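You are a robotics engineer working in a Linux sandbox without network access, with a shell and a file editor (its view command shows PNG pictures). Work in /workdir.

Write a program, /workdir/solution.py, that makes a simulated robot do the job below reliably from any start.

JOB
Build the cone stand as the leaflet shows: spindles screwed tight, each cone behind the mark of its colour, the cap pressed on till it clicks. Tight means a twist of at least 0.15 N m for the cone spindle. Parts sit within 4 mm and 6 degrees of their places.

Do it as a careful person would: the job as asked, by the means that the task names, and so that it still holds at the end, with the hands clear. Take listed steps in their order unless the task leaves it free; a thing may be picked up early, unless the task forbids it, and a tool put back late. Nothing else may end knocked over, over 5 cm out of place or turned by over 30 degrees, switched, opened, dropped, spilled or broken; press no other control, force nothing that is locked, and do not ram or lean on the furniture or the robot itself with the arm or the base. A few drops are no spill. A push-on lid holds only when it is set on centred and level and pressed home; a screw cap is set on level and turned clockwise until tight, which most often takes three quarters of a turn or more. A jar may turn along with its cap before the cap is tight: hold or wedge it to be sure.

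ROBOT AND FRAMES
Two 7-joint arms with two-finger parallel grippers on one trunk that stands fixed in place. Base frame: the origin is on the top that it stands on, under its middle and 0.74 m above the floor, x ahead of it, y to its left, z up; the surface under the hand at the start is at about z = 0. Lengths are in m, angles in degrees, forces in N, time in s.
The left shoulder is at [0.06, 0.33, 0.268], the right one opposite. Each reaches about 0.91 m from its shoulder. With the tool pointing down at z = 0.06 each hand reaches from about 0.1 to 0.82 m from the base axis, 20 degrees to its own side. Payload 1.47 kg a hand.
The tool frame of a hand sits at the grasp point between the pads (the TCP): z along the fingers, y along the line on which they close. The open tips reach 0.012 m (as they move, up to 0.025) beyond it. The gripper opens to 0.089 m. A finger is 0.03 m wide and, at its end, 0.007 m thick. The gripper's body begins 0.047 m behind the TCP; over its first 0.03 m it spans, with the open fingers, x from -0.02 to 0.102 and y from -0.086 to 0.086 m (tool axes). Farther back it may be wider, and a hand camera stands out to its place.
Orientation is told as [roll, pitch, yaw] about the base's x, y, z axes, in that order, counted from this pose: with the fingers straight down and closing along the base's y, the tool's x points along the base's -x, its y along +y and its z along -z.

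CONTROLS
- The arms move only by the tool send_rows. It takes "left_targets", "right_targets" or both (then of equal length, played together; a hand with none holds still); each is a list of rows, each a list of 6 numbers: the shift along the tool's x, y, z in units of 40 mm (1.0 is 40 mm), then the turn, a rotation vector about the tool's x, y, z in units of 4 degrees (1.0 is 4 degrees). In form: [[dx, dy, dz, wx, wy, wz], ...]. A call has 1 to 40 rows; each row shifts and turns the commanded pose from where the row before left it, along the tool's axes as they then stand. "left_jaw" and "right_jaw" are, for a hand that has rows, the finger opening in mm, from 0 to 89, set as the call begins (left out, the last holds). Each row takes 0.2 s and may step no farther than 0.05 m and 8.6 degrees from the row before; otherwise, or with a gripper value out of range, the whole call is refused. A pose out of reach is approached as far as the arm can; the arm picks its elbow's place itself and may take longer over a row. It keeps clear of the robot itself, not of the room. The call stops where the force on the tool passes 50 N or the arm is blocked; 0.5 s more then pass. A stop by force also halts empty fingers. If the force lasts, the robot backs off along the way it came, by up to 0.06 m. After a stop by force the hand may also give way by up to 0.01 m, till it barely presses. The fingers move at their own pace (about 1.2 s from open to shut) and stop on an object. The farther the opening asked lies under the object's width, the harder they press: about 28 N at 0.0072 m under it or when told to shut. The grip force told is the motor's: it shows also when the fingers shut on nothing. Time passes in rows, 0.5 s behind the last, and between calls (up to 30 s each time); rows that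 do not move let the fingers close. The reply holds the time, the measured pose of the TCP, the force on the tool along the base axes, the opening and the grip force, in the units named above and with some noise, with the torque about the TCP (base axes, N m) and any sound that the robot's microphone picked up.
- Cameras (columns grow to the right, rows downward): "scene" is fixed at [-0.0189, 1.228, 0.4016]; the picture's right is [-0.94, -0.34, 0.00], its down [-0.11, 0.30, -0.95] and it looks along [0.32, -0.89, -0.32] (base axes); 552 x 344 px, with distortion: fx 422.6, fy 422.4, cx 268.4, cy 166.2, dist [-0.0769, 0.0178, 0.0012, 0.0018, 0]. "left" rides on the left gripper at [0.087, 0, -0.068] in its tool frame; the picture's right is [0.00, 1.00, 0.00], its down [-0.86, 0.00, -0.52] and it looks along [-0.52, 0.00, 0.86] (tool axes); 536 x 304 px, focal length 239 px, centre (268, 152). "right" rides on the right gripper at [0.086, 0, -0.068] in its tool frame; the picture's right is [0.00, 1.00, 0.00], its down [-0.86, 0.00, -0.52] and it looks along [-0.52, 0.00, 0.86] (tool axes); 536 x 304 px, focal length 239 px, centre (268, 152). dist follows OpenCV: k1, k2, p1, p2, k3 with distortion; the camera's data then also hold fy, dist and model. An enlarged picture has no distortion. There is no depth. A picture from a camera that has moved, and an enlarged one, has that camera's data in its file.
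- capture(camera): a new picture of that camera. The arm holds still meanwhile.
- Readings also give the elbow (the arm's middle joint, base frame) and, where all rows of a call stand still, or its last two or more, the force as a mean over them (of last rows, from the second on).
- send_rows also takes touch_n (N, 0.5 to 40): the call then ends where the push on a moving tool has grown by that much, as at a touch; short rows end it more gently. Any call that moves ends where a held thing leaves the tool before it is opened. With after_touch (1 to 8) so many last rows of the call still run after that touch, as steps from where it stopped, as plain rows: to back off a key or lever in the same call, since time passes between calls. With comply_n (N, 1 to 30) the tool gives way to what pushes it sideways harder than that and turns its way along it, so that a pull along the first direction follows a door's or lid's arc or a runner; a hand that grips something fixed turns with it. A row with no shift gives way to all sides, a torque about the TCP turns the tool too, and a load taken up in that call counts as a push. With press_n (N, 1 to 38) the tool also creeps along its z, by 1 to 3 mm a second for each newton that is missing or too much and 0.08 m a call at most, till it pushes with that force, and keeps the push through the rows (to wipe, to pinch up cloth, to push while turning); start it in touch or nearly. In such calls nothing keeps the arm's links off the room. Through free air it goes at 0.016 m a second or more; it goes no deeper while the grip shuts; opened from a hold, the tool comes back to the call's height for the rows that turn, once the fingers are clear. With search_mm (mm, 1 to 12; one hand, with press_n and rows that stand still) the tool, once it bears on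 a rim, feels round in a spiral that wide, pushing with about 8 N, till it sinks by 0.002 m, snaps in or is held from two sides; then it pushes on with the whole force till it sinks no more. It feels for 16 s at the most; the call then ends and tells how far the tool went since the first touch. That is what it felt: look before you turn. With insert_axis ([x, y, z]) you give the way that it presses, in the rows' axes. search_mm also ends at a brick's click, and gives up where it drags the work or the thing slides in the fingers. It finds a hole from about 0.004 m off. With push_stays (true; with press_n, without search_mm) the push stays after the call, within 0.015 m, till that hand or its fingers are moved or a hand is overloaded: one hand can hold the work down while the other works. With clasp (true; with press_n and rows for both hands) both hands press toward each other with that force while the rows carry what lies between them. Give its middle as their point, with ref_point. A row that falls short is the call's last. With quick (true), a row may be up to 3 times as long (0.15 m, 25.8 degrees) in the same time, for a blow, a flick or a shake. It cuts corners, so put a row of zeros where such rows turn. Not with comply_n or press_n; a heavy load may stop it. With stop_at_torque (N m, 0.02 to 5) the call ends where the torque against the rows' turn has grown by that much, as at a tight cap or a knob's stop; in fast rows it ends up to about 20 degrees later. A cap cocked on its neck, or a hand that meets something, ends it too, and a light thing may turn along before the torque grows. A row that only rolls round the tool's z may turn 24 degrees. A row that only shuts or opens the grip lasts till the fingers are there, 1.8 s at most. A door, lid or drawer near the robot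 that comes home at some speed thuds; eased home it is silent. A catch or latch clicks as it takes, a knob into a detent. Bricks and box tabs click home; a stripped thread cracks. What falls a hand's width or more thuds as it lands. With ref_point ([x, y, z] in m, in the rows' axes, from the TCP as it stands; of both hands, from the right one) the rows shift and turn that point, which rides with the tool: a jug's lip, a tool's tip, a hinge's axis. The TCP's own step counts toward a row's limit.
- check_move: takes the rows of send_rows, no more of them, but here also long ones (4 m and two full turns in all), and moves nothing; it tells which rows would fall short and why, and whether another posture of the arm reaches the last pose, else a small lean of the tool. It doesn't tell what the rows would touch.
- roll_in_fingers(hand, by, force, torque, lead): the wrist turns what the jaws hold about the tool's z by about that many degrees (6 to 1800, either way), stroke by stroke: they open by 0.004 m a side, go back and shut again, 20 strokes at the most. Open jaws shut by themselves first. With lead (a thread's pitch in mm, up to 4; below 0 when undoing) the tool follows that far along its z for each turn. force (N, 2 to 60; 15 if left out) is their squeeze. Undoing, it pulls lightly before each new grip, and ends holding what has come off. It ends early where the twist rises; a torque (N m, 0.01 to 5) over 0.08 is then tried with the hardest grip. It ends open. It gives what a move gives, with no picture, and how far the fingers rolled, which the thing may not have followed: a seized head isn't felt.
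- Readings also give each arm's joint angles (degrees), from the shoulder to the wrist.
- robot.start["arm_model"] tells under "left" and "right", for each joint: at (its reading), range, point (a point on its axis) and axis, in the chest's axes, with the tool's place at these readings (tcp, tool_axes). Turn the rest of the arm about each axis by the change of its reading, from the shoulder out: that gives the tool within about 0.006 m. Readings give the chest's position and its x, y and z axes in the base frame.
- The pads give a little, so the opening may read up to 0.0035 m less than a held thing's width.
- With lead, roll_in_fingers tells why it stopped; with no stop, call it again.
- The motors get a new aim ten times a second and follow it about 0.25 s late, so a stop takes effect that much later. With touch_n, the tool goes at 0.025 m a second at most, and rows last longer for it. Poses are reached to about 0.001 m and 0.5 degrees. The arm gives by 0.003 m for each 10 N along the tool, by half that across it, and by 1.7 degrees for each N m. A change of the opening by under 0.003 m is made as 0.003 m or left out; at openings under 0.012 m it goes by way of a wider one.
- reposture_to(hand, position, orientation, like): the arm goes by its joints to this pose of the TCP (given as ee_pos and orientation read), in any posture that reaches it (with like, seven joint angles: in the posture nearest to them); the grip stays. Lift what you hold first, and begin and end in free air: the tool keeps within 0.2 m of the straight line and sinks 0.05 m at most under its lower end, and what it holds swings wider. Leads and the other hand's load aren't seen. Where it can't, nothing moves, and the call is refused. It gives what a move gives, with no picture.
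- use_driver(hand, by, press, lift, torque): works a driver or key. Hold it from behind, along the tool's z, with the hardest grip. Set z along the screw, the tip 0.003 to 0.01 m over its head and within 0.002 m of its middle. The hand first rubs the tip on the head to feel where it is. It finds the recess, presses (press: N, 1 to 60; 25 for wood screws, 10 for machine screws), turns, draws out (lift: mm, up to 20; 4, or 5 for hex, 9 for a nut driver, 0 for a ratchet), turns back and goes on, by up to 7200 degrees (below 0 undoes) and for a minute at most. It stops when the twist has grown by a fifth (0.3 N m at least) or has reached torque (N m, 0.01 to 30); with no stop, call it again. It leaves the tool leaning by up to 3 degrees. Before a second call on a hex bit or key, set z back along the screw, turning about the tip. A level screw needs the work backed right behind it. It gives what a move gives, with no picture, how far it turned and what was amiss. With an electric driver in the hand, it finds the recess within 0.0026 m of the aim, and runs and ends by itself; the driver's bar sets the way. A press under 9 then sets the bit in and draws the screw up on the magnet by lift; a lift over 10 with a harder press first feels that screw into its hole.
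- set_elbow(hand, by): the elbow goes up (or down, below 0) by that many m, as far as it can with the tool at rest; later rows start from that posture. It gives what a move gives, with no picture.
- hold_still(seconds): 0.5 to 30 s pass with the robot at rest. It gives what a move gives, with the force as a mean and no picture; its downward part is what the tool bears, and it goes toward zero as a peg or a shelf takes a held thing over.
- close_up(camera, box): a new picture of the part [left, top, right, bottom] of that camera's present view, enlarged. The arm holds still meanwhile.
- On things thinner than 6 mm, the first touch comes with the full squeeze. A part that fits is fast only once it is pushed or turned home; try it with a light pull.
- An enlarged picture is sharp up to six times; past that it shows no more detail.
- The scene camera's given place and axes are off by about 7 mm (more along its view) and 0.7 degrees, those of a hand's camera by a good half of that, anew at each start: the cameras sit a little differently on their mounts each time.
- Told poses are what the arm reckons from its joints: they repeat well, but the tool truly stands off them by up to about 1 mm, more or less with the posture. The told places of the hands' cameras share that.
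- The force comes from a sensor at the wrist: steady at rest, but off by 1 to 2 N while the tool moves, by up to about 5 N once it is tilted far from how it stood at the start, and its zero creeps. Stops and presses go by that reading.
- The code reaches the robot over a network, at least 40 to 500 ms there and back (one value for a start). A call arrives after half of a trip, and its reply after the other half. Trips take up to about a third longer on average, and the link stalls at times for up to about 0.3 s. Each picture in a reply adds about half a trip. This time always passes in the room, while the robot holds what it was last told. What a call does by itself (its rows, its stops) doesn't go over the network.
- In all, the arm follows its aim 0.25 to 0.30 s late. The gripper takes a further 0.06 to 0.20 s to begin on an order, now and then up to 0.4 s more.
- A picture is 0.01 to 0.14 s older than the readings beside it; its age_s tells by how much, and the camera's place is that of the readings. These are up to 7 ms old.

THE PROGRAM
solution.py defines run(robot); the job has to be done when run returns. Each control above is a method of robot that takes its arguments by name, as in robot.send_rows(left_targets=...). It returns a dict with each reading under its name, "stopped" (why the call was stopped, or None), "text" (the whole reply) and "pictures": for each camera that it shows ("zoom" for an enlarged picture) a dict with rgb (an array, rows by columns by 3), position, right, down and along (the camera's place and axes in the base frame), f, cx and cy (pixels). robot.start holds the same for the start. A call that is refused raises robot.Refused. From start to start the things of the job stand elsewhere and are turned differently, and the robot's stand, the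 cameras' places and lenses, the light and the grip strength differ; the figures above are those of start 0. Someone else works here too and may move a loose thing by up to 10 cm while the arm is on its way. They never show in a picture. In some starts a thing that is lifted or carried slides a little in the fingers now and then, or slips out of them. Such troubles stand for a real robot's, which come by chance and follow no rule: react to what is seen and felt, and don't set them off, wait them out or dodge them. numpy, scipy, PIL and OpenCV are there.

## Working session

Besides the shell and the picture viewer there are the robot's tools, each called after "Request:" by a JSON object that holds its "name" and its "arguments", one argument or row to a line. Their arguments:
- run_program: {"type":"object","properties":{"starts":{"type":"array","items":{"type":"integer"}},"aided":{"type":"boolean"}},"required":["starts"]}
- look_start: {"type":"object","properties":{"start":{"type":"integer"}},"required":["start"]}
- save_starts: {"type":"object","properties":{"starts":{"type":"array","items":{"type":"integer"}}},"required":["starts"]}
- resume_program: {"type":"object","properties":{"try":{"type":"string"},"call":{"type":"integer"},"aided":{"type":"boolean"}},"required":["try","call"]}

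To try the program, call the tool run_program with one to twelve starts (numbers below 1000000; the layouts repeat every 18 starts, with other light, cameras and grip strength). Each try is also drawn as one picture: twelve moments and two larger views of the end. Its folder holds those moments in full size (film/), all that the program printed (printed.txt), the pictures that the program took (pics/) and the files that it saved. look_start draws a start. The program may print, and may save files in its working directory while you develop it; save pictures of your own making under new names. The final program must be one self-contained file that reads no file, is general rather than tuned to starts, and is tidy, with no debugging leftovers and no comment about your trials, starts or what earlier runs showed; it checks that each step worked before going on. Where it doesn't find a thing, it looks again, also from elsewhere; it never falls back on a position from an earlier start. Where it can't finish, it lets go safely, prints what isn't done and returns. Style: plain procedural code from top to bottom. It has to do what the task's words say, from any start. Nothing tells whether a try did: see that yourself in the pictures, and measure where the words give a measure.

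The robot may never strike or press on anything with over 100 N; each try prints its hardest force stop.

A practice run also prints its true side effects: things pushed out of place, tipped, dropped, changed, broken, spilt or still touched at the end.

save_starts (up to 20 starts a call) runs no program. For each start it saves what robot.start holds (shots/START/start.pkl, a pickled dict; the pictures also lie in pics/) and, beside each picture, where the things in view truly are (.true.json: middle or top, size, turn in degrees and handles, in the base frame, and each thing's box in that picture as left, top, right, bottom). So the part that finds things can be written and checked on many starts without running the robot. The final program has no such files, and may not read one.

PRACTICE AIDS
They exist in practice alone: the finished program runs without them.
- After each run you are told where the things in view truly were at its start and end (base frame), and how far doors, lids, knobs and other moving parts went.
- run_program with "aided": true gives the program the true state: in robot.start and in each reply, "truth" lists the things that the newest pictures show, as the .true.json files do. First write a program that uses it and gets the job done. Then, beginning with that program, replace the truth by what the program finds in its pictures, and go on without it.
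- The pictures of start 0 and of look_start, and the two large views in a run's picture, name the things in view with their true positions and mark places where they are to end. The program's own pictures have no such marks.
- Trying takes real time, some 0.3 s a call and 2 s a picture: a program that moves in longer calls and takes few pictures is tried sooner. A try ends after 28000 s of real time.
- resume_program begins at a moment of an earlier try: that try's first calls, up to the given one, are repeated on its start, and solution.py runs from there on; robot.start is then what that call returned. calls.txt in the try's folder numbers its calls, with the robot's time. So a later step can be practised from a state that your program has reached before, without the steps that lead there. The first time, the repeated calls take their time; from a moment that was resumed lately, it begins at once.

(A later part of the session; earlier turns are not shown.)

```bash
cd /workdir && cat src/10_shapes.py src/20_arm.py
```

```text
"""Builds the cone stand in the leaflet's order.

Every thing is a pose and a few convex pieces. The same pieces are laid over the hand cameras'
pictures to measure where the thing is, and are used to keep the hands clear of it.
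Poses are 4 x 4 matrices in the base frame, in metres; angles are in degrees.
"""
import itertools
from types import SimpleNamespace

import cv2
import numpy as np
from numpy.linalg import inv, norm
from scipy import ndimage
from scipy.spatial import ConvexHull
from scipy.spatial.transform import Rotation

HANDS = ("left", "right")
state = SimpleNamespace()


class Failed(Exception):
    """A step cannot be done."""


def attempt(action, *arguments):
    """Does the action, and tells whether that worked."""
    try:
        action(*arguments)
    except Failed as trouble:
        print("Trouble: %s." % trouble)
        return False
    return True


# ---------------------------------------------------------------- poses

DOWN = np.diag([-1.0, 1.0, -1.0, 1.0])


def shift(x=0.0, y=0.0, z=0.0):
    pose = np.eye(4)
    pose[:3, 3] = x, y, z
    return pose


def turn(x=0.0, y=0.0, z=0.0):
    pose = np.eye(4)
    pose[:3, :3] = Rotation.from_rotvec([x, y, z], degrees=True).as_matrix()
    return pose


def apply(pose, points):
    return np.asarray(points) @ pose[:3, :3].T + pose[:3, 3]


def rotation_vector(pose):
    return Rotation.from_matrix(pose[:3, :3]).as_rotvec(degrees=True)


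def heading(vector):
    return np.degrees(np.arctan2(vector[1], vector[0]))


def wrapped(angle):
    return (angle + 180) % 360 - 180


def lean(pose):
    """How far the pose's z axis is from upright."""
    return np.degrees(np.arccos(np.clip(pose[2, 2], -1, 1)))


def apart(a, b):
    return norm(a[:3, 3] - b[:3, 3])


def is_like(a, b, distance, angle):
    return apart(a, b) < distance and norm(rotation_vector(inv(a) @ b)) < angle


def raised(pose, by):
    return shift(z=by) @ pose


def level(pose):
    """The frame at the pose's origin with the base's axes."""
    return shift(*pose[:3, 3])


# ---------------------------------------------------------------- shapes (in mm)

# A tone is the mix of red, green and blue in which a piece is brighter than what lies round it,
# and then the weight given to an edge of any other colour.
LIGHT, DARK = (0.34, 0.33, 0.33, 0.3), (-0.34, -0.33, -0.33, 0)
WARM, BLUE = (1.0, 0.0, -1.0, 0), (-0.8, 0.0, 0.8, 0)
RED, YELLOW, GREEN = (1.0, -0.7, -0.3, 0), (0.5, 0.5, -1.0, 0), (-1.0, 0.7, 0.3, 0)
CREAM, PAINT, CHROME = (1.0, 0.3, -0.9, 0), (1.0, 0.3, -0.9, 0.3), (0, 0, 0, 0.4)


def block(length, width, bottom, top, x=0, y=0):
    return np.array([[x + a * length / 2, y + b * width / 2, z]
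                     for a in (-1, 1) for b in (-1, 1) for z in {bottom, top}], float)


def lathe(*profile, x=0, y=0):
    angles = np.linspace(0, 2 * np.pi, 36, endpoint=False)
    return np.array([[x + r * np.cos(a), y + r * np.sin(a), z] for r, z in profile for a in angles])


def piece(points, tone=None, solid=True, opaque=True):
    """A convex piece. Its outline is looked for if it has a tone. If solid it blocks, if opaque it hides."""
    points = np.asarray(points, float) / 1000
    planes = np.unique(ConvexHull(points).equations.round(7), axis=0) if opaque else None
    return SimpleNamespace(points=points, tone=tone, planes=planes, solid=solid, opaque=opaque)


def face(points, tone):
    return piece(points, tone, solid=False, opaque=False)


def cone_shape(tone):
    return [piece(lathe((45.7, 0), (45.7, 5), (30, 26)), GREEN),
            piece(lathe((26, 26), (26, 136), (23.7, 153), (13.8, 165)), tone),
            piece(lathe((13.4, 165), (13.4, 172)), GREEN)]


def on_leaflet(left, right, bottom, top, back=0):
    """A rectangle on the leaflet's leaning sheet."""
    return apply(shift(y=back - 96.5) @ turn(x=-27), [[x, 0, z] for x in (left, right) for z in (bottom, top)])


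STUD_X, MARK_X, MARK_Y, SLAB_TOP, STUD_TOP, SOCKET_TOP = 85, 32, -55, 18, 42, 52
SHAPES = {
    "base": [piece(block(300, 136, 0, SLAB_TOP)),
             face(block(24, 16, SLAB_TOP, SLAB_TOP, -MARK_X, MARK_Y), WARM),
             face(block(24, 16, SLAB_TOP, SLAB_TOP, MARK_X, MARK_Y), WARM),
             piece(block(28, 28, SLAB_TOP, SOCKET_TOP), PAINT),
             face(block(28, 28, SOCKET_TOP, SOCKET_TOP), LIGHT),
             piece(lathe((4, SLAB_TOP), (4, STUD_TOP - 1), (3, STUD_TOP), x=-STUD_X), CHROME),
             piece(lathe((4, SLAB_TOP), (4, STUD_TOP - 1), (3, STUD_TOP), x=STUD_X), CHROME)],
    "leaflet": [piece(np.vstack([on_leaflet(-210, 210, 0, 297), block(420, 193, 0, 0)])),
                face(on_leaflet(25, 175, 12, 82, -0.5), DARK)],
    "backdrop": [piece(block(3000, 200, 0, 1000, y=210))],
    "finished stand": [piece(block(24, 24, 0, 304)), piece(block(190, 24, 280, 296))]
                      + [piece(lathe(*profile, x=x)) for x in (-STUD_X, STUD_X)
                         for profile in (((58, 18), (58, 28), (26, 46)), ((26, 46), (26, 192)))],
    "rack": [piece(block(150, 60, 0, 12), WARM),
             piece(block(44, 44, 12, 33, -45)),
             piece(block(44, 44, 12, 33, 45))],
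    "dish": [piece(lathe((52, 0), (54, 3))),
             piece(lathe((52, 0), (57.7, 9)), CREAM, solid=False),
             piece(lathe((12, 3), (12, 14))),
             face(lathe((4.5, 0)), DARK),
             face(lathe((4.5, 14)), DARK)],
    "spindle": [piece(lathe((12, 0), (12, 20)), BLUE),
                piece(lathe((11, 20), (7.6, 85.5), (2.8, 95)), BLUE)],
    "red cone": cone_shape(RED),
    "yellow cone": cone_shape(YELLOW),
    "lower pole": [piece(block(16, 16, 0, 150), PAINT),
                   face(block(15.2, 15.2, 0, 0), CHROME),
                   face(block(15.2, 15.2, 150, 150), CHROME)],
    "upper pole": [piece(block(23.6, 23.6, 0, 32), CHROME),
                   piece(block(16, 16, 32, 140), PAINT),
                   face(block(15.2, 15.2, 140, 140), CHROME),
                   piece(block(9.4, 9.4, 140, 163.4), CHROME),
                   face(block(8.2, 8.2, 164, 164), CHROME)],
    "bar": [piece(block(24, 24, 0, 16), CREAM),
            face(block(10.6, 10.6, 16, 16), DARK),
            piece(block(64, 11.6, 0.3, 15.7, -44), CREAM),
            piece(block(64, 11.6, 0.3, 15.7, 44), CREAM),
            piece(lathe((9.5, 0), (9.5, 16), x=-85), RED),
            piece(lathe((9.5, 0), (9.5, 16), x=85), RED)],
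    "cap": [piece(lathe((12.25, 0), (12.25, 14.6), (11.4, 16.7), (9.2, 18)), DARK)],
}
# The attitudes in which each loose part can rest on the table.
RESTS = {"dish": [turn(), turn(y=180)], "spindle": [turn(), turn(y=93.8)],
         "red cone": [turn(), turn(y=98.6)], "yellow cone": [turn(), turn(y=98.6)],
         "lower pole": [turn(), turn(y=90)], "upper pole": [turn(), turn(y=92)],
         "bar": [turn(), turn(x=90), turn(x=-90), turn(x=180)], "cap": [turn(), turn(y=98), turn(y=180)]}


def new_thing(kind, pose):
    """A loose thing. Once it is built in it has a carrier and a side, and is done when it is also fast."""
    return SimpleNamespace(kind=kind, pose=pose, pieces=SHAPES[kind], carrier=None, side=None, done=False,
                           lost=False, detours=0)


def corners(thing):
    return np.vstack([p.points for p in thing.pieces])


def middle(thing):
    points = corners(thing)
    return apply(thing.pose, (points.min(0) + points.max(0)) / 2)


def top(thing):
    return apply(thing.pose, corners(thing))[:, 2].max()


def on_table(kind, attitude):
    """The pose in this attitude with the thing's middle over the origin and its lowest point on the table."""
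    thing = new_thing(kind, attitude)
    return shift(*-middle(thing)[:2], -apply(attitude, corners(thing))[:, 2].min()) @ attitude


def placed_planes(planes, pose):
    normals = planes[:, :3] @ pose[:3, :3].T
    return np.c_[normals, planes[:, 3] - normals @ pose[:3, 3]]


# ---------------------------------------------------------------- the arms' build

def act(control, **arguments):
    try:
        reply = getattr(state.robot, control)(**arguments)
    except state.robot.Refused as refusal:
        raise Failed("the robot refused: %s" % refusal) from refusal
    if "left_ee_pos" in reply:
        state.reading = reply
    return reply


def tcp(hand):
    pose = shift(*state.reading[hand + "_ee_pos"])
    pose[:3, :3] = Rotation.from_euler("xyz", state.reading[hand + "_orientation"], degrees=True).as_matrix()
    return pose @ DOWN


def joints(hand):
    return np.array(state.reading[hand + "_joint angles"], float)


def gap(hand):
    return state.reading[hand + "_finger_gap"]


def force(hand):
    return np.array(state.reading[hand + "_contact_force"], float)


def other(hand):
    return HANDS[1 - HANDS.index(hand)]


def straight_arm(model, chest):
    """The arm's joint points, axes and tool with all joints at zero."""
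    points, axes = np.array(model["point"]) + chest, np.array(model["axis"], float)
    tool = shift(*(np.array(model["tcp"]) + chest))
    tool[:3, :3] = np.array(model["tool_axes"]).T
    for j, angle in enumerate(model["at"]):
        back = shift(*points[j]) @ turn(*(-angle * axes[j] / norm(axes[j]))) @ shift(*-points[j])
        points[j + 1:] = apply(back, points[j + 1:])
        axes[j + 1:] = axes[j + 1:] @ back[:3, :3].T
        tool = back @ tool
    return SimpleNamespace(points=points, signs=axes.round().sum(1), tip=tool[:3, 3], tool=tool[:3, :3].round(),
                           limits=np.array(model["range"], float), shoulder=points[1],
                           column=SimpleNamespace(pose=shift(*points[1, :2]), pieces=COLUMN))


def about(axis, angles):
    """Rotation matrices about x, y or z (0, 1, 2), one for each angle in radians."""
    i, j = (axis + 1) % 3, (axis + 2) % 3
    matrices = np.tile(np.eye(3), (len(angles), 1, 1))
    matrices[:, i, i] = matrices[:, j, j] = np.cos(angles)
    matrices[:, j, i], matrices[:, i, j] = np.sin(angles), -np.sin(angles)
    return matrices


def forward(hand, postures):
    """The joint points and the tool's pose for each row of joint angles."""
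    arm = state.arms[hand]
    angles = np.radians(np.atleast_2d(postures) * arm.signs)
    rotation, points = np.eye(3), [np.tile(arm.points[0], (len(angles), 1))]
    for j, link in enumerate(np.diff(np.vstack([arm.points, arm.tip]), axis=0)):
        rotation = rotation @ about(1 if j % 2 else 2, angles[:, j])
        points.append(points[-1] + rotation @ link)
    poses = np.tile(np.eye(4), (len(angles), 1, 1))
    poses[:, :3, :3], poses[:, :3, 3] = rotation @ arm.tool, points[-1]
    return np.stack(points, 1), poses


def postures(hand, pose):
    """All joint angles that reach the pose, with the last joint taken in small steps."""
    arm = state.arms[hand]
    points, flange = arm.points, pose[:3, :3] @ arm.tool.T
    q7 = np.radians(np.arange(-168, 168.1, 1.5))
    frame6 = flange @ about(2, -q7)
    reach = pose[:3, 3] - flange @ (arm.tip - points[6]) - frame6 @ (points[6] - points[5]) - points[0]
    upper, fore = points[3] - points[0], points[5] - points[3]
    length = norm(reach, axis=1)
    bend = (length ** 2 - upper @ upper - fore @ fore) / (2 * norm(upper) * norm(fore))
    q4 = np.arccos(np.clip(bend, -1, 1)) + np.arctan2(upper[0], upper[2]) - np.arctan2(fore[0], fore[2])
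    elbow = about(1, q4)
    line0 = upper + elbow @ fore
    line0 /= norm(line0, axis=1, keepdims=True)
    side0 = np.cross([0, 1, 0], line0)
    line = reach / length[:, None]
    along = (frame6[:, :, 1] * line).sum(1)
    across = frame6[:, :, 1] - along[:, None] * line
    cosine = -(elbow[:, :, 2] * line0).sum(1) * along / (
        (elbow[:, :, 2] * side0).sum(1) * norm(across, axis=1) + 1e-12)
    across /= norm(across, axis=1, keepdims=True) + 1e-12
    exists = (np.abs(bend) < 1) & (np.abs(cosine) < 1)
    found = []
    for swivel in (1, -1):
        sine = swivel * np.sqrt(np.clip(1 - cosine ** 2, 0, 1))
        side = cosine[:, None] * across + sine[:, None] * np.cross(line, across)
        frame3 = (np.stack([line, side, np.cross(line, side)], 2)
                  @ np.stack([line0, side0, np.cross(line0, side0)], 1))
        wrist = (frame3 @ elbow).transpose(0, 2, 1) @ frame6
        q5, q6 = np.arctan2(-wrist[:, 0, 1], wrist[:, 1, 1]), np.arctan2(-wrist[:, 2, 0], wrist[:, 2, 2])
        for sign in (1, -1):
            q1 = np.arctan2(sign * frame3[:, 1, 2], sign * frame3[:, 0, 2])
            q2 = sign * np.arccos(np.clip(frame3[:, 2, 2], -1, 1))
            q3 = np.arctan2(sign * frame3[:, 2, 1], -sign * frame3[:, 2, 0])
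            found.append(np.stack([q1, q2, q3, q4, q5, q6, q7], 1)[exists])
    found = np.degrees(np.vstack(found)) * arm.signs
    return found[((found > arm.limits[:, 0] + 3) & (found < arm.limits[:, 1] - 3)).all(1)]


def awkwardness(angles):
    """Zero with the elbow up and every joint well within its range."""
    q1, q2, q3, q4, q5, q6, q7 = np.moveaxis(angles, -1, 0)
    return ((np.abs(q3) + np.abs(q5)) / 60 + np.maximum(q4 - 172, 0) / 4 + np.maximum(15 - q4, 0) / 10
            + np.maximum(np.abs(q7) - 120, 0) / 30 + np.maximum(np.abs(q1) - 140, 0) / 20
            + np.maximum(np.abs(q2) - 95, 0) / 10 + np.maximum(np.abs(q6 - 70) - 55, 0) / 25)


def posture(hand, pose, near=None):
    """The least awkward joint angles for the pose, or those close to `near`; None if out of reach."""
    found = postures(hand, pose)
    if not len(found):
        return None
    cost = awkwardness(found)
    if near is not None:
        cost = cost + norm(found - near, axis=1) / 20
    return found[cost.argmin()]


# ---------------------------------------------------------------- clearance

def finger_tip(opening):
    """How far the fingertips reach beyond the TCP."""
    return np.sqrt(0.055 ** 2 - (opening / 2 - 0.0089) ** 2) - 0.030


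def balls(xs, ys, zs, radius):
    return np.array([[x, y, z, radius] for x in xs for y in ys for z in zs], float) / 1000


HAND_BODY = np.vstack([
    balls([4], [-26, 0, 26], [-72, -98, -125], 29), balls([0], [0], [-150, -190, -230], 48),
    balls([-44], [-6, 6], [-91, -107], 17), balls([90], [0], [-82], 20),
    balls([42], [0], [-116], 12), balls([58], [0], [-105], 11), balls([73], [0], [-94], 11)])


def hand_balls(opening):
    """The hand as balls (x, y, z, radius) in the tool frame."""
    half, tip = opening * 500, finger_tip(opening) * 1000
    knuckle = np.interp(half, [0, 16, 44.5], [51, 66, 86]), np.interp(half, [0, 16, 44.5], [-38, -45, -67])
    finger = [balls([-11.5, -4, 4, 11.5], [half + 3.5], tip - np.array([3.5, 11, 19, 27, 35]), 3.6),
              balls([0], [half + 6], tip - np.array([16, 28]), 8)]
    for part in np.linspace(0, 1, 4):
        y, z = (1 - part) * np.array([half + 12, tip - 45]) + part * (np.array(knuckle) - [11, 4])
        finger.append(balls([-6, 6], [y], [z], 12))
    finger = np.vstack(finger)
    return np.vstack([finger, finger * [1, -1, 1, 1], HAND_BODY])


def moved_balls(poses, local):
    poses = np.reshape(poses, (-1, 4, 4))
    centres = local[:, :3] @ poses[:, :3, :3].transpose(0, 2, 1) + poses[:, None, :3, 3]
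    return np.c_[centres.reshape(-1, 3), np.tile(local[:, 3], len(poses))]


def unit(vectors):
    return vectors / norm(vectors, axis=-1, keepdims=True)


def arm_balls(hand, angles):
    """Balls along the upper arm and the forearm with their housings, for each row of joint angles."""
    shoulder, elbow, wrist, flange, tip = np.moveaxis(forward(hand, angles)[0][:, [1, 3, 5, 6, 7]], 1, 0)
    upper, fore = elbow - shoulder, wrist - elbow
    side = 1 if hand == "left" else -1
    by_shoulder = -0.072 * side * about(2, np.radians(np.atleast_2d(angles)[:, 0] * state.arms[hand].signs[0]))[:, :, 1]
    by_elbow = 0.072 * side * unit(np.cross(upper, fore))
    by_wrist = 0.04 * side * unit(np.cross(flange - wrist, tip - flange))
    centres = ([shoulder + by_shoulder + part * upper for part in (0, 0.2, 0.4)]
               + [shoulder + part * upper for part in (0.2, 0.4, 0.6, 0.8, 1)]
               + [elbow + by_elbow + part * fore for part in (0, 0.2, 0.4)]
               + [elbow + part * fore for part in (0.4, 0.6, 0.8, 1)]
               + [elbow + by_wrist + part * fore for part in (0.7, 0.85, 1)])
    return np.c_[np.vstack(centres), np.full(len(upper) * len(centres), 0.053)]


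def robot_balls(hand):
    return np.vstack([moved_balls(tcp(hand), hand_balls(gap(hand))), arm_balls(hand, joints(hand))])


COLUMN = [piece(lathe((64, 0), (64, 12))), piece(lathe((50, 0), (50, 200))),
          piece(lathe((50, 170), (68, 230), (68, 300), (50, 330)))]
BULGE = [piece(lathe((35, 200), (68, 235), (68, 450)))]
MAST = SimpleNamespace(pose=np.eye(4), pieces=[piece(lathe((48, 0), (48, 120))),
                                               piece(lathe((40, 0), (40, 700), x=-20))])
TABLE = SimpleNamespace(pose=np.eye(4), pieces=[piece(block(4000, 4000, -500, 0))])


def fixtures():
    return [arm.column for arm in state.arms.values()] + [MAST] + state.bulges


def solids(things, quality="solid"):
    """For each piece that is solid, or opaque: its planes, and the two corners of the box round it."""
    found = []
    for thing in things:
        for part in thing.pieces:
            if getattr(part, quality):
                points = apply(thing.pose, part.points)
                found.append((placed_planes(part.planes, thing.pose), points.min(0), points.max(0)))
    return found


def clearance(spheres, obstacles, enough=0.05):
    """The least distance between the balls and the obstacles, told up to `enough`."""
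    least, centres, radii = enough, spheres[:, :3], spheres[:, 3]
    low, high = centres - radii[:, None] - enough, centres + radii[:, None] + enough
    for planes, bottom, ceiling in obstacles:
        near = ((high > bottom) & (low < ceiling)).all(1)
        if near.any():
            beyond = (centres[near] @ planes[:, :3].T + planes[:, 3]).max(1)
            boxed = norm(np.maximum(0, np.maximum(bottom - centres[near], centres[near] - ceiling)), axis=1)
            least = min(least, (np.maximum(beyond, np.where(boxed > 0, boxed, -1)) - radii[near]).min())
    return least


def ball_clearance(first, second):
    return (norm(first[:, None, :3] - second[:, :3], axis=2) - first[:, None, 3] - second[:, 3]).min()


def line_of(start, end, step=0.012):
    """Poses from start to end, on a straight line and with an even turn."""
    twist = rotation_vector(inv(start) @ end)
    count = int(max(1, np.ceil(apart(start, end) / step), np.ceil(norm(twist) / 8)))
    return [shift(*(end[:3, 3] - start[:3, 3]) * part) @ start @ turn(*twist * part)
            for part in np.linspace(0, 1, count + 1)]
```

```bash
cd /workdir && cat src/30_move.py
```

```text
# ---------------------------------------------------------------- moving

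def rows_along(poses):
    steps = [inv(a) @ b for a, b in zip(poses, poses[1:])]
    return [np.r_[step[:3, 3] / 0.04, rotation_vector(step) / 4].tolist() for step in steps]


def send(hand, goals, jaw=None, **options):
    """Takes the hand through the poses, one row each, and returns the last reply."""
    if jaw is not None:
        options[hand + "_jaw"] = float(np.clip(jaw * 1000, 0, 89))
    for first in range(0, len(goals), 40):
        part = goals[first:first + 40]
        reply = act("send_rows", **{hand + "_targets": rows_along([state.aims[hand]] + part)}, **options)
        is_free_of_load = norm(force(hand)) < 2
        state.aims[hand] = part[-1]
        if reply["stopped"] or (is_free_of_load and apart(tcp(hand), part[-1]) > 0.003):
            state.aims[hand] = tcp(hand)
            break
    check_load(hand)
    return reply


def move(hand, goal, step=0.04, **options):
    """Goes in a straight line."""
    return send(hand, line_of(state.aims[hand], goal, step)[1:], **options)


def move_freely(hand, goal, **options):
    """Goes in a straight line on which nothing should be met."""
    reply = move(hand, goal, **options)
    if reply["stopped"] or apart(tcp(hand), goal) > 0.008:
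        raise Failed("the %s hand did not get where it should (%s)" % (hand, reply["stopped"] or "out of reach"))


def creep(hand, goal, step):
    """Goes slowly in a straight line, and stops at a touch. Tells whether the hand got there."""
    is_stopped = move(hand, goal, step, touch_n=5)["stopped"]
    return apart(tcp(hand), goal) < (0.0015 if is_stopped else 0.003)


def can_move(hand, *goals):
    poses = [tcp(hand)]
    for goal in goals:
        poses += line_of(poses[-1], goal, 0.03)[1:]
    return "every row is in reach" in act("check_move", **{hand + "_targets": rows_along(poses)[:40]})["text"]


def set_jaw(hand, opening):
    if abs(gap(hand) - opening) > 0.003:
        send(hand, [state.aims[hand]], jaw=opening)


def steady_force(hand):
    act("hold_still", seconds=0.5)
    return force(hand)


def check_load(hand):
    """Keeps a held thing's pose with the hand, and notices if it has left the fingers."""
    load = state.loads[hand]
    if load:
        load.thing.pose = tcp(hand) @ inv(load.grasp)
        if gap(hand) < 0.006 or "left the tool" in (state.reading["stopped"] or ""):
            state.loads[hand], state.retreats[hand] = None, raised(tcp(hand), 0.08)
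            load.thing.lost = True
            raise Failed("the %s slipped out of the fingers" % load.thing.kind)


def standing_things():
    held = [load.thing for load in state.loads.values() if load]
    return [thing for thing in state.things if not thing.lost and not any(thing is h for h in held)]


def path_clearance(hand, angles, poses):
    """The least room round the hand, its load and the arm on a way."""
    body = hand_balls(gap(hand))
    load = state.loads[hand]
    if load:
        points = apply(inv(load.grasp), corners(load.thing)[::3])
        body = np.vstack([body, np.c_[points, np.full(len(points), 0.003)]])
    body = moved_balls(poses, body)
    links = arm_balls(hand, angles)
    room = solids(standing_things() + [TABLE])
    return min(clearance(np.vstack([body, links]), room), clearance(body, solids(fixtures())) + 0.015,
               ball_clearance(np.vstack([body[::7], links]), robot_balls(other(hand))[::3]) + 0.005)


def stages(hand, start, end, height, swerve):
    """Joint angles that part a way into short ones, with the tool kept up at this height.

    In its middle the way bends to one side by `swerve`. None if that is out of reach or leaves the kit's area.
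    """
    stops = np.linspace(start, end, int(np.abs(end - start)[:6].max() / 50) + (3 if swerve else 2))
    poses = forward(hand, stops)[1]
    aside = turn(z=heading((poses[-1] - poses[0])[:, 3]))[:3, 1] * swerve
    for k in range(1, len(stops) - 1):
        pose = shift(*aside) @ raised(poses[k], max(0, height - poses[k][2, 3]))
        angles = posture(hand, pose, stops[k])
        if swerve and (angles is None or np.abs(angles - stops[k]).max() > 45 or beyond_kit(pose[:3, 3]) > 0.05):
            return None
        if angles is not None:
            stops[k] = angles
    return stops


def crossing(hand, goal, angles, lowest):
    """The lowest roomy way to cross over to above the goal. None if all are blocked.

    A load is carried round what stands in the way rather than over it, if that can be.
    """
    start, now, ways = tcp(hand), joints(hand), []
    least = min(0.012, path_clearance(hand, now, start) - 0.002)
    for height in np.arange(lowest, 0.56, 0.025):
        first, last = (raised(pose, max(0, height - pose[2, 3])) for pose in (start, goal))
        begin, end = posture(hand, first, now), posture(hand, last, angles)
        if begin is None or height <= start[2, 3]:
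            first, begin = start, now
        for swerve in (0, 0.05, -0.05, 0.1, -0.1) if state.loads[hand] else [0]:
            stops = None if end is None else stages(hand, begin, end, height, swerve)
            if stops is None:
                continue
            way = np.vstack([np.linspace(a, b, int(np.abs(b - a).max() / 3) + 2) for a, b in zip(stops, stops[1:])])
            room = path_clearance(hand, way, forward(hand, way)[1])
            found = SimpleNamespace(height=height, first=first, stops=stops[1:], cost=height / 50 - room,
                                    poses=[*forward(hand, stops)[1][1:-1], last])
            if room > 0.03:
                return found
            if room > least:
                ways.append(found)
    return min(ways, key=lambda way: way.cost, default=None)


def reposture(hand, pose, angles):
    """Goes by the joints. Tells whether the robot found a way."""
    orientation = Rotation.from_matrix((pose @ DOWN)[:3, :3]).as_euler("xyz", degrees=True)
    try:
        reply = act("reposture_to", hand=hand, position=pose[:3, 3].tolist(),
                    orientation=orientation.tolist(), like=angles.tolist())
    except Failed:
        return False
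    state.aims[hand] = tcp(hand) if reply["stopped"] else pose
    check_load(hand)
    if reply["stopped"]:
        raise Failed("the %s arm was stopped on its way (%s)" % (hand, reply["stopped"]))
    return True


def back_out(hand):
    """Backs off along the fingers if the robot's own body keeps the hand from going straight up."""
    if tcp(hand)[2, 3] < 0.15 and not can_move(hand, raised(tcp(hand), 0.15)):
        move(hand, tcp(hand) @ shift(z=-0.07), 0.01, touch_n=10)


def travel(hand, goal, angles=None):
    """Takes the hand to a pose in free air, over whatever stands between."""
    angles = posture(hand, goal) if angles is None else angles
    if angles is None:
        raise Failed("a pose is out of the %s hand's reach" % hand)
    if np.abs(angles - joints(hand)).max() < 25 and apart(tcp(hand), goal) < 0.1:
        if path_clearance(hand, [joints(hand), angles], line_of(tcp(hand), goal)) > 0.008:
            return move_freely(hand, goal)
    back_out(hand)
    way = crossing(hand, goal, angles, min(tcp(hand)[2, 3], goal[2, 3]))
    while way:
        if apart(way.first, tcp(hand)) > 0.002:
            move_freely(hand, way.first)
        if all(reposture(hand, pose, stop) for pose, stop in zip(way.poses, way.stops)):
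            return move_freely(hand, goal)
        way = crossing(hand, goal, angles, way.height + 0.04)
    raise Failed("no clear way for the %s hand" % hand)
```

```bash
cd /workdir && cat src/40_vision.py src/50_find.py
```

```text
# ---------------------------------------------------------------- measuring in pictures

def mount_of(hand, picture):
    """The camera's told pose in the tool frame."""
    pose = shift(*picture["position"])
    pose[:3, :3] = Rotation.from_matrix(np.array([picture[k] for k in ("right", "down", "along")]).T).as_matrix()
    return inv(tcp(hand)) @ pose


def new_view(hand, picture):
    rgb = np.asarray(picture["rgb"], np.float32)
    return SimpleNamespace(hand=hand, tool=tcp(hand), f=picture["f"], rgb=rgb, size=np.array(rgb.shape[1::-1]),
                           centre=np.array([picture["cx"], picture["cy"]]) - 0.5,
                           smooth=cv2.GaussianBlur(rgb, (0, 0), 0.8),
                           robot=np.vstack([robot_balls(h) for h in HANDS]))


def blank_view(hand, tool):
    """What the whole picture would cover with the tool at this pose."""
    lens = state.lenses[hand]
    return SimpleNamespace(hand=hand, tool=tool, f=lens.f, size=lens.size, centre=lens.centre,
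                           robot=moved_balls(tool, hand_balls(gap(hand))))


def camera(view):
    return view.tool @ state.mounts[view.hand]


def project(view, points):
    local = apply(inv(camera(view)), points)
    return view.centre + view.f * local[..., :2] / np.maximum(local[..., 2:], 0.005)


def on_level(view, pixels, height):
    """Where the rays of these pixels meet a level plane."""
    pixels, eye = np.asarray(pixels, float), camera(view)
    rays = np.concatenate([(pixels - view.centre) / view.f, np.ones(pixels.shape[:-1] + (1,))], -1) @ eye[:3, :3].T
    return eye[:3, 3] + rays * (height - eye[2, 3]) / np.minimum(rays[..., 2:], -1e-3)


def inside(view, pixels, margin=4):
    return ((pixels > margin) & (pixels < view.size - 1 - margin)).all(-1)


def take(hand, points=None, margin=0.012):
    """A new picture: the whole one, or one enlarged round these points."""
    if points is None:
        return new_view(hand, act("capture", camera=hand)["pictures"][hand])
    whole = blank_view(hand, tcp(hand))
    pixels = np.clip(project(whole, points), 0, whole.size)
    border = margin * whole.f / norm(np.mean(points, 0) - camera(whole)[:3, 3])
    share = np.clip(((np.ptp(pixels, axis=0) + 2 * border) / whole.size).max(), 1 / 6, 1)
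    corner = np.clip((pixels.min(0) + pixels.max(0) - share * whole.size) / 2, 0, (1 - share) * whole.size)
    box = np.r_[corner, corner + share * whole.size].round(2).tolist()
    return new_view(hand, act("close_up", camera=hand, box=box)["pictures"]["zoom"])


def hidden(view, points, thing):
    """Which of these points of the thing lie behind the robot or behind a solid piece."""
    eye = camera(view)[:3, 3]
    lengths = norm(points - eye, axis=1)
    rays = (points - eye) / lengths[:, None]
    spheres = view.robot[norm(view.robot[:, :3] - eye, axis=1) > view.robot[:, 3] + 0.02]
    depth = np.clip(rays @ (spheres[:, :3] - eye).T, 0, lengths[:, None])
    squares = ((spheres[:, :3] - eye) ** 2).sum(1) - 2 * depth * (rays @ (spheres[:, :3] - eye).T) + depth ** 2
    covered = (squares < (spheres[:, 3] + 0.002) ** 2).any(1)
    others = [t for t in state.things if t is not thing and not t.lost] + fixtures()
    for covers, swell, short in ((solids([thing]), -0.0004, 0), (solids(others, "opaque"), 0.0012, 0.004)):
        for planes, _, _ in covers:
            start = planes[:, :3] @ eye + planes[:, 3] - swell
            slope = rays @ planes[:, :3].T + 1e-12
            crossing = -start / slope
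            covered |= (np.where(slope < 0, crossing, 0).max(1)
                        < np.minimum(np.where(slope > 0, crossing, 9).min(1), lengths - short))
    return covered


def outline(thing, view):
    """Points on the thing's outlines that the view shows, their outward normals and their tones."""
    found, rings = [np.zeros((0, 9))], []
    for part in thing.pieces:
        world = apply(thing.pose, part.points)
        if part.tone is None or apply(inv(camera(view)), world)[:, 2].min() < 0.01:
            continue
        pixels = project(view, world)
        ring = cv2.convexHull(pixels.astype(np.float32), returnPoints=False)[:, 0]
        rings.append((part.tone, pixels[ring].astype(np.float32)))
        ring = np.r_[ring, ring[0]]
        sides = np.diff(pixels[ring], axis=0)
        walked = np.r_[0, np.cumsum(norm(sides, axis=1) + 1e-6)]
        count = int(np.clip(walked[-1] / 5, 20, 90))
        at = (np.arange(count) + 0.5) * walked[-1] / count
        side = np.searchsorted(walked, at) - 1
        part_way = ((at - walked[side]) / np.diff(walked)[side])[:, None]
        points = (1 - part_way) * part.points[ring[side]] + part_way * part.points[ring[side + 1]]
        normals = sides[side, ::-1] * [1, -1] / np.diff(walked)[side, None]
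        found.append(np.c_[points, normals, np.tile(part.tone, (count, 1))])
    found = np.vstack(found)
    world = apply(thing.pose, found[:, :3])
    pixels, outer = project(view, world), np.ones(len(world), bool)
    for tone, ring in rings:
        if not tone[3]:
            same = np.flatnonzero((found[:, 5:] == tone).all(1))
            outer[same] &= np.array([cv2.pointPolygonTest(ring, pixel, True) < 0.3 for pixel in pixels[same].tolist()])
    shown = outer & inside(view, pixels)
    shown[shown] = ~hidden(view, world[shown], thing)
    return SimpleNamespace(points=found[shown, :3], normals=found[shown, 3:5], tones=found[shown, 5:],
                           share=shown.sum() / max(outer.sum(), 1))


def nudge(frame, amounts):
    """A small motion (shifts in m, turns in degrees) about the frame's origin and axes."""
    return frame @ shift(*amounts[:3]) @ turn(*amounts[3:]) @ inv(frame)


def slide(thing, view, frame, span):
    """Moves the thing, within the span, to where its outlines best lie on the picture's edges."""
    seen = outline(thing, view)
    if len(seen.points) < 8:
        return
    some = slice(None, None, len(seen.points) // 130 + 1)
    local = apply(inv(frame) @ thing.pose, seen.points[some])
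    free = np.flatnonzero(span)
    steps = 33 if len(free) < 3 else 15
    units = np.zeros((steps ** len(free), 6))
    units[:, free] = list(itertools.product(np.linspace(-1, 1, steps), repeat=len(free)))
    trials = units * span
    pixels = project(view, apply(frame, local + trials[:, None, :3] + np.cross(np.radians(trials[:, None, 3:]), local)))
    x, y = np.moveaxis(np.clip(pixels.round().astype(int), 0, view.size - 1), -1, 0)
    blur = max(0.8, max(span[:3]) / steps * view.f / norm(middle(thing) - camera(view)[:3, 3]))
    dy, dx = np.gradient(cv2.GaussianBlur(view.rgb, (0, 0), blur), axis=(0, 1))
    score = -0.03 * (units ** 2).sum(1) * len(local)
    for tone in np.unique(seen.tones[some], axis=0):
        own = (seen.tones[some] == tone).all(1)
        drops = []
        for mix in (tone[:3], np.full(3, tone[3] / 2)):
            slope = np.stack([dx @ mix, dy @ mix], -1)
            slope /= norm(slope, axis=2, keepdims=True) + 5 / blur
            drops.append(-(slope[y[:, own], x[:, own]] * seen.normals[some][own]).sum(2))
        score += (np.maximum(drops[0], np.abs(drops[1])) ** 2 * inside(view, pixels[:, own], 0)).sum(1)
    thing.pose = nudge(frame, trials[score.argmax()]) @ thing.pose


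def edges(thing, view, reach):
    """For each outline point, the plane through the camera that holds the nearest fitting edge."""
    seen = outline(thing, view)
    pixel = norm(middle(thing) - camera(view)[:3, 3]) / view.f
    result = SimpleNamespace(view=view, points=seen.points[:0], planes=seen.points[:0], pixel=pixel,
                             misses=np.zeros(0), shown=len(seen.points), share=seen.share)
    if len(seen.points) < 8:
        return result
    radius = int(np.clip(reach / pixel, 3, 30))
    offsets = np.arange(-radius - 1, radius + 2)
    pixels = project(view, apply(thing.pose, seen.points))
    grid = (pixels[:, None] + offsets[:, None] * seen.normals[:, None]).astype(np.float32)
    values = cv2.remap(view.smooth, grid[..., 0], grid[..., 1], cv2.INTER_LINEAR, borderMode=cv2.BORDER_REPLICATE)
    change = (values[:, :-2] - values[:, 2:]) / 2
    drop = np.maximum((change * seen.tones[:, None, :3]).sum(2), norm(change, axis=2) * seen.tones[:, 3:])
    peaks = drop[:, 1:-1] * (drop[:, 1:-1] >= drop[:, :-2]) * (drop[:, 1:-1] >= drop[:, 2:])
    best = (np.sqrt(np.maximum(peaks, 0)) * np.exp(-0.5 * (offsets[2:-2] / radius) ** 2)).argmax(1)
    before, peak, after = (drop[np.arange(len(best)), best + k] for k in range(3))
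    misses = offsets[2:-2][best] + np.clip((before - after) / np.minimum(2 * (before + after) - 4 * peak, -1e-6), -1, 1)
    good = (peak > 2) & (peak >= before) & (peak >= after)
    spots = (pixels + misses[:, None] * seen.normals - view.centre) / view.f
    planes = np.c_[seen.normals, -(spots * seen.normals).sum(1)]
    result.points, result.misses = seen.points[good], misses[good]
    result.planes = (planes / norm(planes, axis=1, keepdims=True))[good]
    return result


def solve(thing, prior, sightings, frame, spread, tolerance, mount_spread=(0,) * 6, play=0):
    """Sets the thing's pose, and if asked the camera's mount, so that outlines lie on their edges.

    The spreads say how far each may differ from what was known; `play` is the error of each told tool pose.
    Blur may make all outlines of a picture a little too wide or too narrow; that is allowed for too.
    """
    hand = sightings[0].view.hand
    mount = state.mounts[hand]
    units = np.tile([1, 1, 1, np.pi / 180, np.pi / 180, np.pi / 180], 2)
    spread = np.r_[spread, mount_spread]
    offset = inv(frame) @ thing.pose @ inv(prior) @ frame
    amounts = np.r_[offset[:3, 3], rotation_vector(offset), np.zeros(6)]
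    for _ in range(6):
        normal, wanted = np.eye(12), -np.divide(amounts, spread, out=np.zeros(12), where=spread > 0)
        for sighting in sightings:
            to_camera = inv(camera(sighting.view)) @ frame
            local = apply(inv(frame) @ thing.pose, sighting.points)
            seen, planes = apply(to_camera, local), sighting.planes
            turned = planes @ to_camera[:3, :3]
            misses = (planes * seen).sum(1)
            slopes = np.c_[turned, np.cross(local, turned), -planes, -np.cross(seen, planes)] * units * spread
            noise = max(0.00015, sighting.pixel / 3)
            weights = 10 / (len(misses) + 10) / noise ** 2 / (1 + (misses / max(tolerance, noise)) ** 2)
            shared = np.c_[planes * play, np.full(len(planes), noise)]
            loose = shared.T * weights
            weighted = slopes.T * weights - (loose @ slopes).T @ np.linalg.solve(loose @ shared + np.eye(4), loose)
            normal += weighted @ slopes
            wanted -= weighted @ misses
        amounts += np.linalg.solve(normal, wanted) * spread
        thing.pose = nudge(frame, amounts[:6]) @ prior
        state.mounts[hand] = mount @ shift(*amounts[6:9]) @ turn(*amounts[9:])


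def match(thing, view, frame, spread, span):
    """Fits the thing to the view. The result's `support` is the share of its outline that lies on edges."""
    prior, best = thing.pose, None
    slide(thing, view, frame, np.array(span, float))
    for start in (thing.pose, prior):
        thing.pose = start
        for reach in (0.003, 0.0015, 0.0008):
            solve(thing, prior, [edges(thing, view, reach)], frame, spread, reach / 4)
        sighting = edges(thing, view, 0.002)
        close = np.abs(sighting.misses) < max(1, 0.0007 / sighting.pixel)
        sighting.support, sighting.pose = close.sum() / max(sighting.shown, 20), thing.pose
        if not best or sighting.support > best.support:
            best = sighting
        if best.support > 0.85:
            break
    thing.pose = best.pose
    return best


# ---------------------------------------------------------------- finding things

# Things known by two spots: their colours, how far apart they are, and the point between them.
PAIRS = {"base": ("yellow", "red", 2 * MARK_X / 1000, np.array([0, MARK_Y, SLAB_TOP]) / 1000),
         "leaflet": ("yellow", "red", 0.086, on_leaflet(100, 100, 47, 47)[0] / 1000),
         "bar": ("red", "red", 0.170, np.array([0, 0, 0.012]))}


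def patch(colour, core, *leans):
    """A thing's colour, points well within what has that colour (in mm), and the leans at which it can rest."""
    return SimpleNamespace(colour=colour, core=np.array(core) / 1000, leans=leans)


def axis_between(bottom, top):
    return np.linspace([0, 0, bottom], [0, 0, top], 14)


THREAD = lathe((23, 32), (23, 87), (23, 142))[::6]
PATCHES = {"rack": patch("wood", [[0, 0, 15]], 0),
           "dish": patch("cream", lathe((45, 5))[::3], 0),
           "spindle": patch("blue", axis_between(2, 86), 0, 93.8),
           "red cone": patch("red", THREAD, 0, 98.6),
           "yellow cone": patch("yellow", THREAD, 0, 98.6),
           "lower pole": patch("cream", axis_between(3, 147), 90),
           "upper pole": patch("cream", axis_between(34, 138), 92),
           "bar": patch("cream", np.linspace([-73, 0, 8], [73, 0, 8], 14)),
           "cap": patch("dark", block(9, 9, 5, 13), 0)}


def colour_mask(view, colour):
    """Where the picture has this colour, with the table's grey taken as neutral."""
    pixels = view.smooth[::4, ::4].reshape(-1, 3)
    greys = pixels[(np.ptp(pixels, axis=1) < 0.3 * pixels.max(1)) & (pixels.max(1) > 60)]
    grey = state.greys.setdefault(view.hand, np.median(greys, 0))
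    hue, saturation, value = cv2.split(cv2.cvtColor(view.smooth / grey, cv2.COLOR_RGB2HSV))
    if colour == "dark":
        return (value < 0.5) & (saturation < 0.5)
    if colour == "cream":
        is_tinted = saturation > np.interp(value, [0.5, 0.6, 0.78, 0.8, 1.14, 1.15], [1, 0.14, 0.11, 0.07, 0.07, 0.04])
        return (hue > 15) & (hue < 70) & (saturation < 0.35) & is_tinted
    centre, width, least = {"red": (-3, 17, 0.3), "wood": (24, 10, 0.35),
                            "yellow": (48, 14, 0.42), "blue": (210, 20, 0.45)}[colour]
    return (np.abs(wrapped(hue - centre)) < width) & (saturation > least) & (value > 0.3)


def silhouette(view, points):
    return cv2.convexHull(np.clip(project(view, points), -3000, 3000).round().astype(np.int32))


def strange_pixels(view, colour):
    """Where the picture has this colour though no known thing of that colour is there."""
    mask = colour_mask(view, colour).astype(np.uint8)
    for thing in standing_things():
        if colour == (PATCHES[thing.kind].colour if thing.kind in PATCHES else "cream"):
            for part in thing.pieces[1:] if thing.kind in ("base", "backdrop") else thing.pieces:
                points = apply(thing.pose, part.points)
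                if apply(inv(camera(view)), points)[:, 2].min() > 0.01:
                    cv2.fillConvexPoly(mask, silhouette(view, points), 0)
    return mask


def patches(view, colour, height):
    """The patches of a colour, taken as lying level at this height."""
    count, labels, sizes, _ = cv2.connectedComponentsWithStats(strange_pixels(view, colour))
    found = []
    for label in np.flatnonzero(sizes[1:, cv2.CC_STAT_AREA] >= 5) + 1:
        points = on_level(view, np.argwhere(labels == label)[:, ::-1], height)[:, :2]
        centre, sides, angle = cv2.minAreaRect(points.astype(np.float32))
        found.append(SimpleNamespace(centre=np.array(centre), length=max(sides), pixels=len(points),
                                     direction=angle + 90 * (sides[1] > sides[0])))
    return found


def guesses(kind, view):
    """Poses at which the picture's colours suggest such a thing."""
    found = []
    if kind in PAIRS:
        *colours, distance, between = PAIRS[kind]
        spots = ([p.centre for p in patches(view, colour, between[2]) if 0.006 < p.length < 0.05] for colour in colours)
        for first, second in itertools.product(*spots):
            if abs(norm(second - first) / distance - 1) < 0.12:
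                found += [shift(*(first + second) / 2) @ turn(z=heading(second - first) + flip) @ shift(*-between[:2])
                          for flip in (0, 180)]
        return found
    known_by, points = PATCHES[kind], corners(new_thing(kind, None))
    for tilt in known_by.leans:
        attitude = on_table(kind, turn(y=tilt))
        anchor = apply(attitude, known_by.core.mean(0))
        for spot, flip in itertools.product(patches(view, known_by.colour, anchor[2]), (0, 180)):
            pose = shift(*spot.centre) @ turn(z=spot.direction + flip) @ shift(*-anchor[:2]) @ attitude
            if (tilt or kind == "rack" or not flip) and 0.2 < spot.pixels / (
                    cv2.contourArea(silhouette(view, apply(pose, points))) + 1) < 1.5:
                found.append(pose)
    if kind.endswith("pole"):
        found += [rack.pose @ shift(x, 0, 0.012) for rack in all_of("rack") for x in (-0.045, 0.045)]
    return found


def all_of(kind):
    return [thing for thing in state.things if thing.kind == kind]


def resting_spread(thing):
    """How a thing that rests on the table may differ from its pose: shifts, then turns."""
    if thing.kind.endswith("pole") and lean(thing.pose) < 10:
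        return np.array([0.003, 0.003, 0, 0.3, 0.3, 3])
    is_round = thing.kind in GRIPS and GRIPS[thing.kind].spin < 90 and not 30 < lean(thing.pose) < 150
    return np.array([0.01, 0.01, 0, 0, 0, 0 if is_round else 8])


def match_resting(thing, view, span=0.012):
    spread = resting_spread(thing)
    frame = shift(*features(thing).mean(0)[:2])
    return match(thing, view, frame, spread, [span, span, 0, 0, 0, spread[5] if spread[5] > 3 else 0])


def features(thing):
    return apply(thing.pose, np.vstack([part.points for part in thing.pieces if part.tone]))


def evidence(thing, views):
    """How well the views agree that the thing is about where its pose says."""
    sightings = [match_resting(new_thing(thing.kind, thing.pose), view, 0.006) for view in views]
    shares = np.array([sighting.share for sighting in sightings]) ** 2
    return shares @ [sighting.support for sighting in sightings] / (shares.sum() + 0.15)


def detect(kind, views):
    """The things of this kind that the views show apart from the known ones, the surest first."""
    found = []
    for view in views:
        for pose in guesses(kind, view):
            thing = new_thing(kind, pose)
            if min(norm(middle(thing) - arm.shoulder) for arm in state.arms.values()) > 0.85:
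                continue
            if match_resting(thing, view, 0.02 if kind in ("dish", "red cone", "yellow cone") else 0.008).support < 0.4:
                continue
            spot = np.array([[*middle(thing), 0]])
            taken = kind != "base" and clearance(spot, solids(standing_things() + fixtures())) < 0.002
            twice = any(norm(middle(thing) - middle(t)) < 0.004 and np.allclose(thing.pose, t.pose, atol=0.1)
                        for t in found)
            if not taken and not twice:
                thing.evidence = evidence(thing, views)
                found.append(thing)
    return sorted((thing for thing in found if thing.evidence > 0.45), key=lambda thing: -thing.evidence)
```

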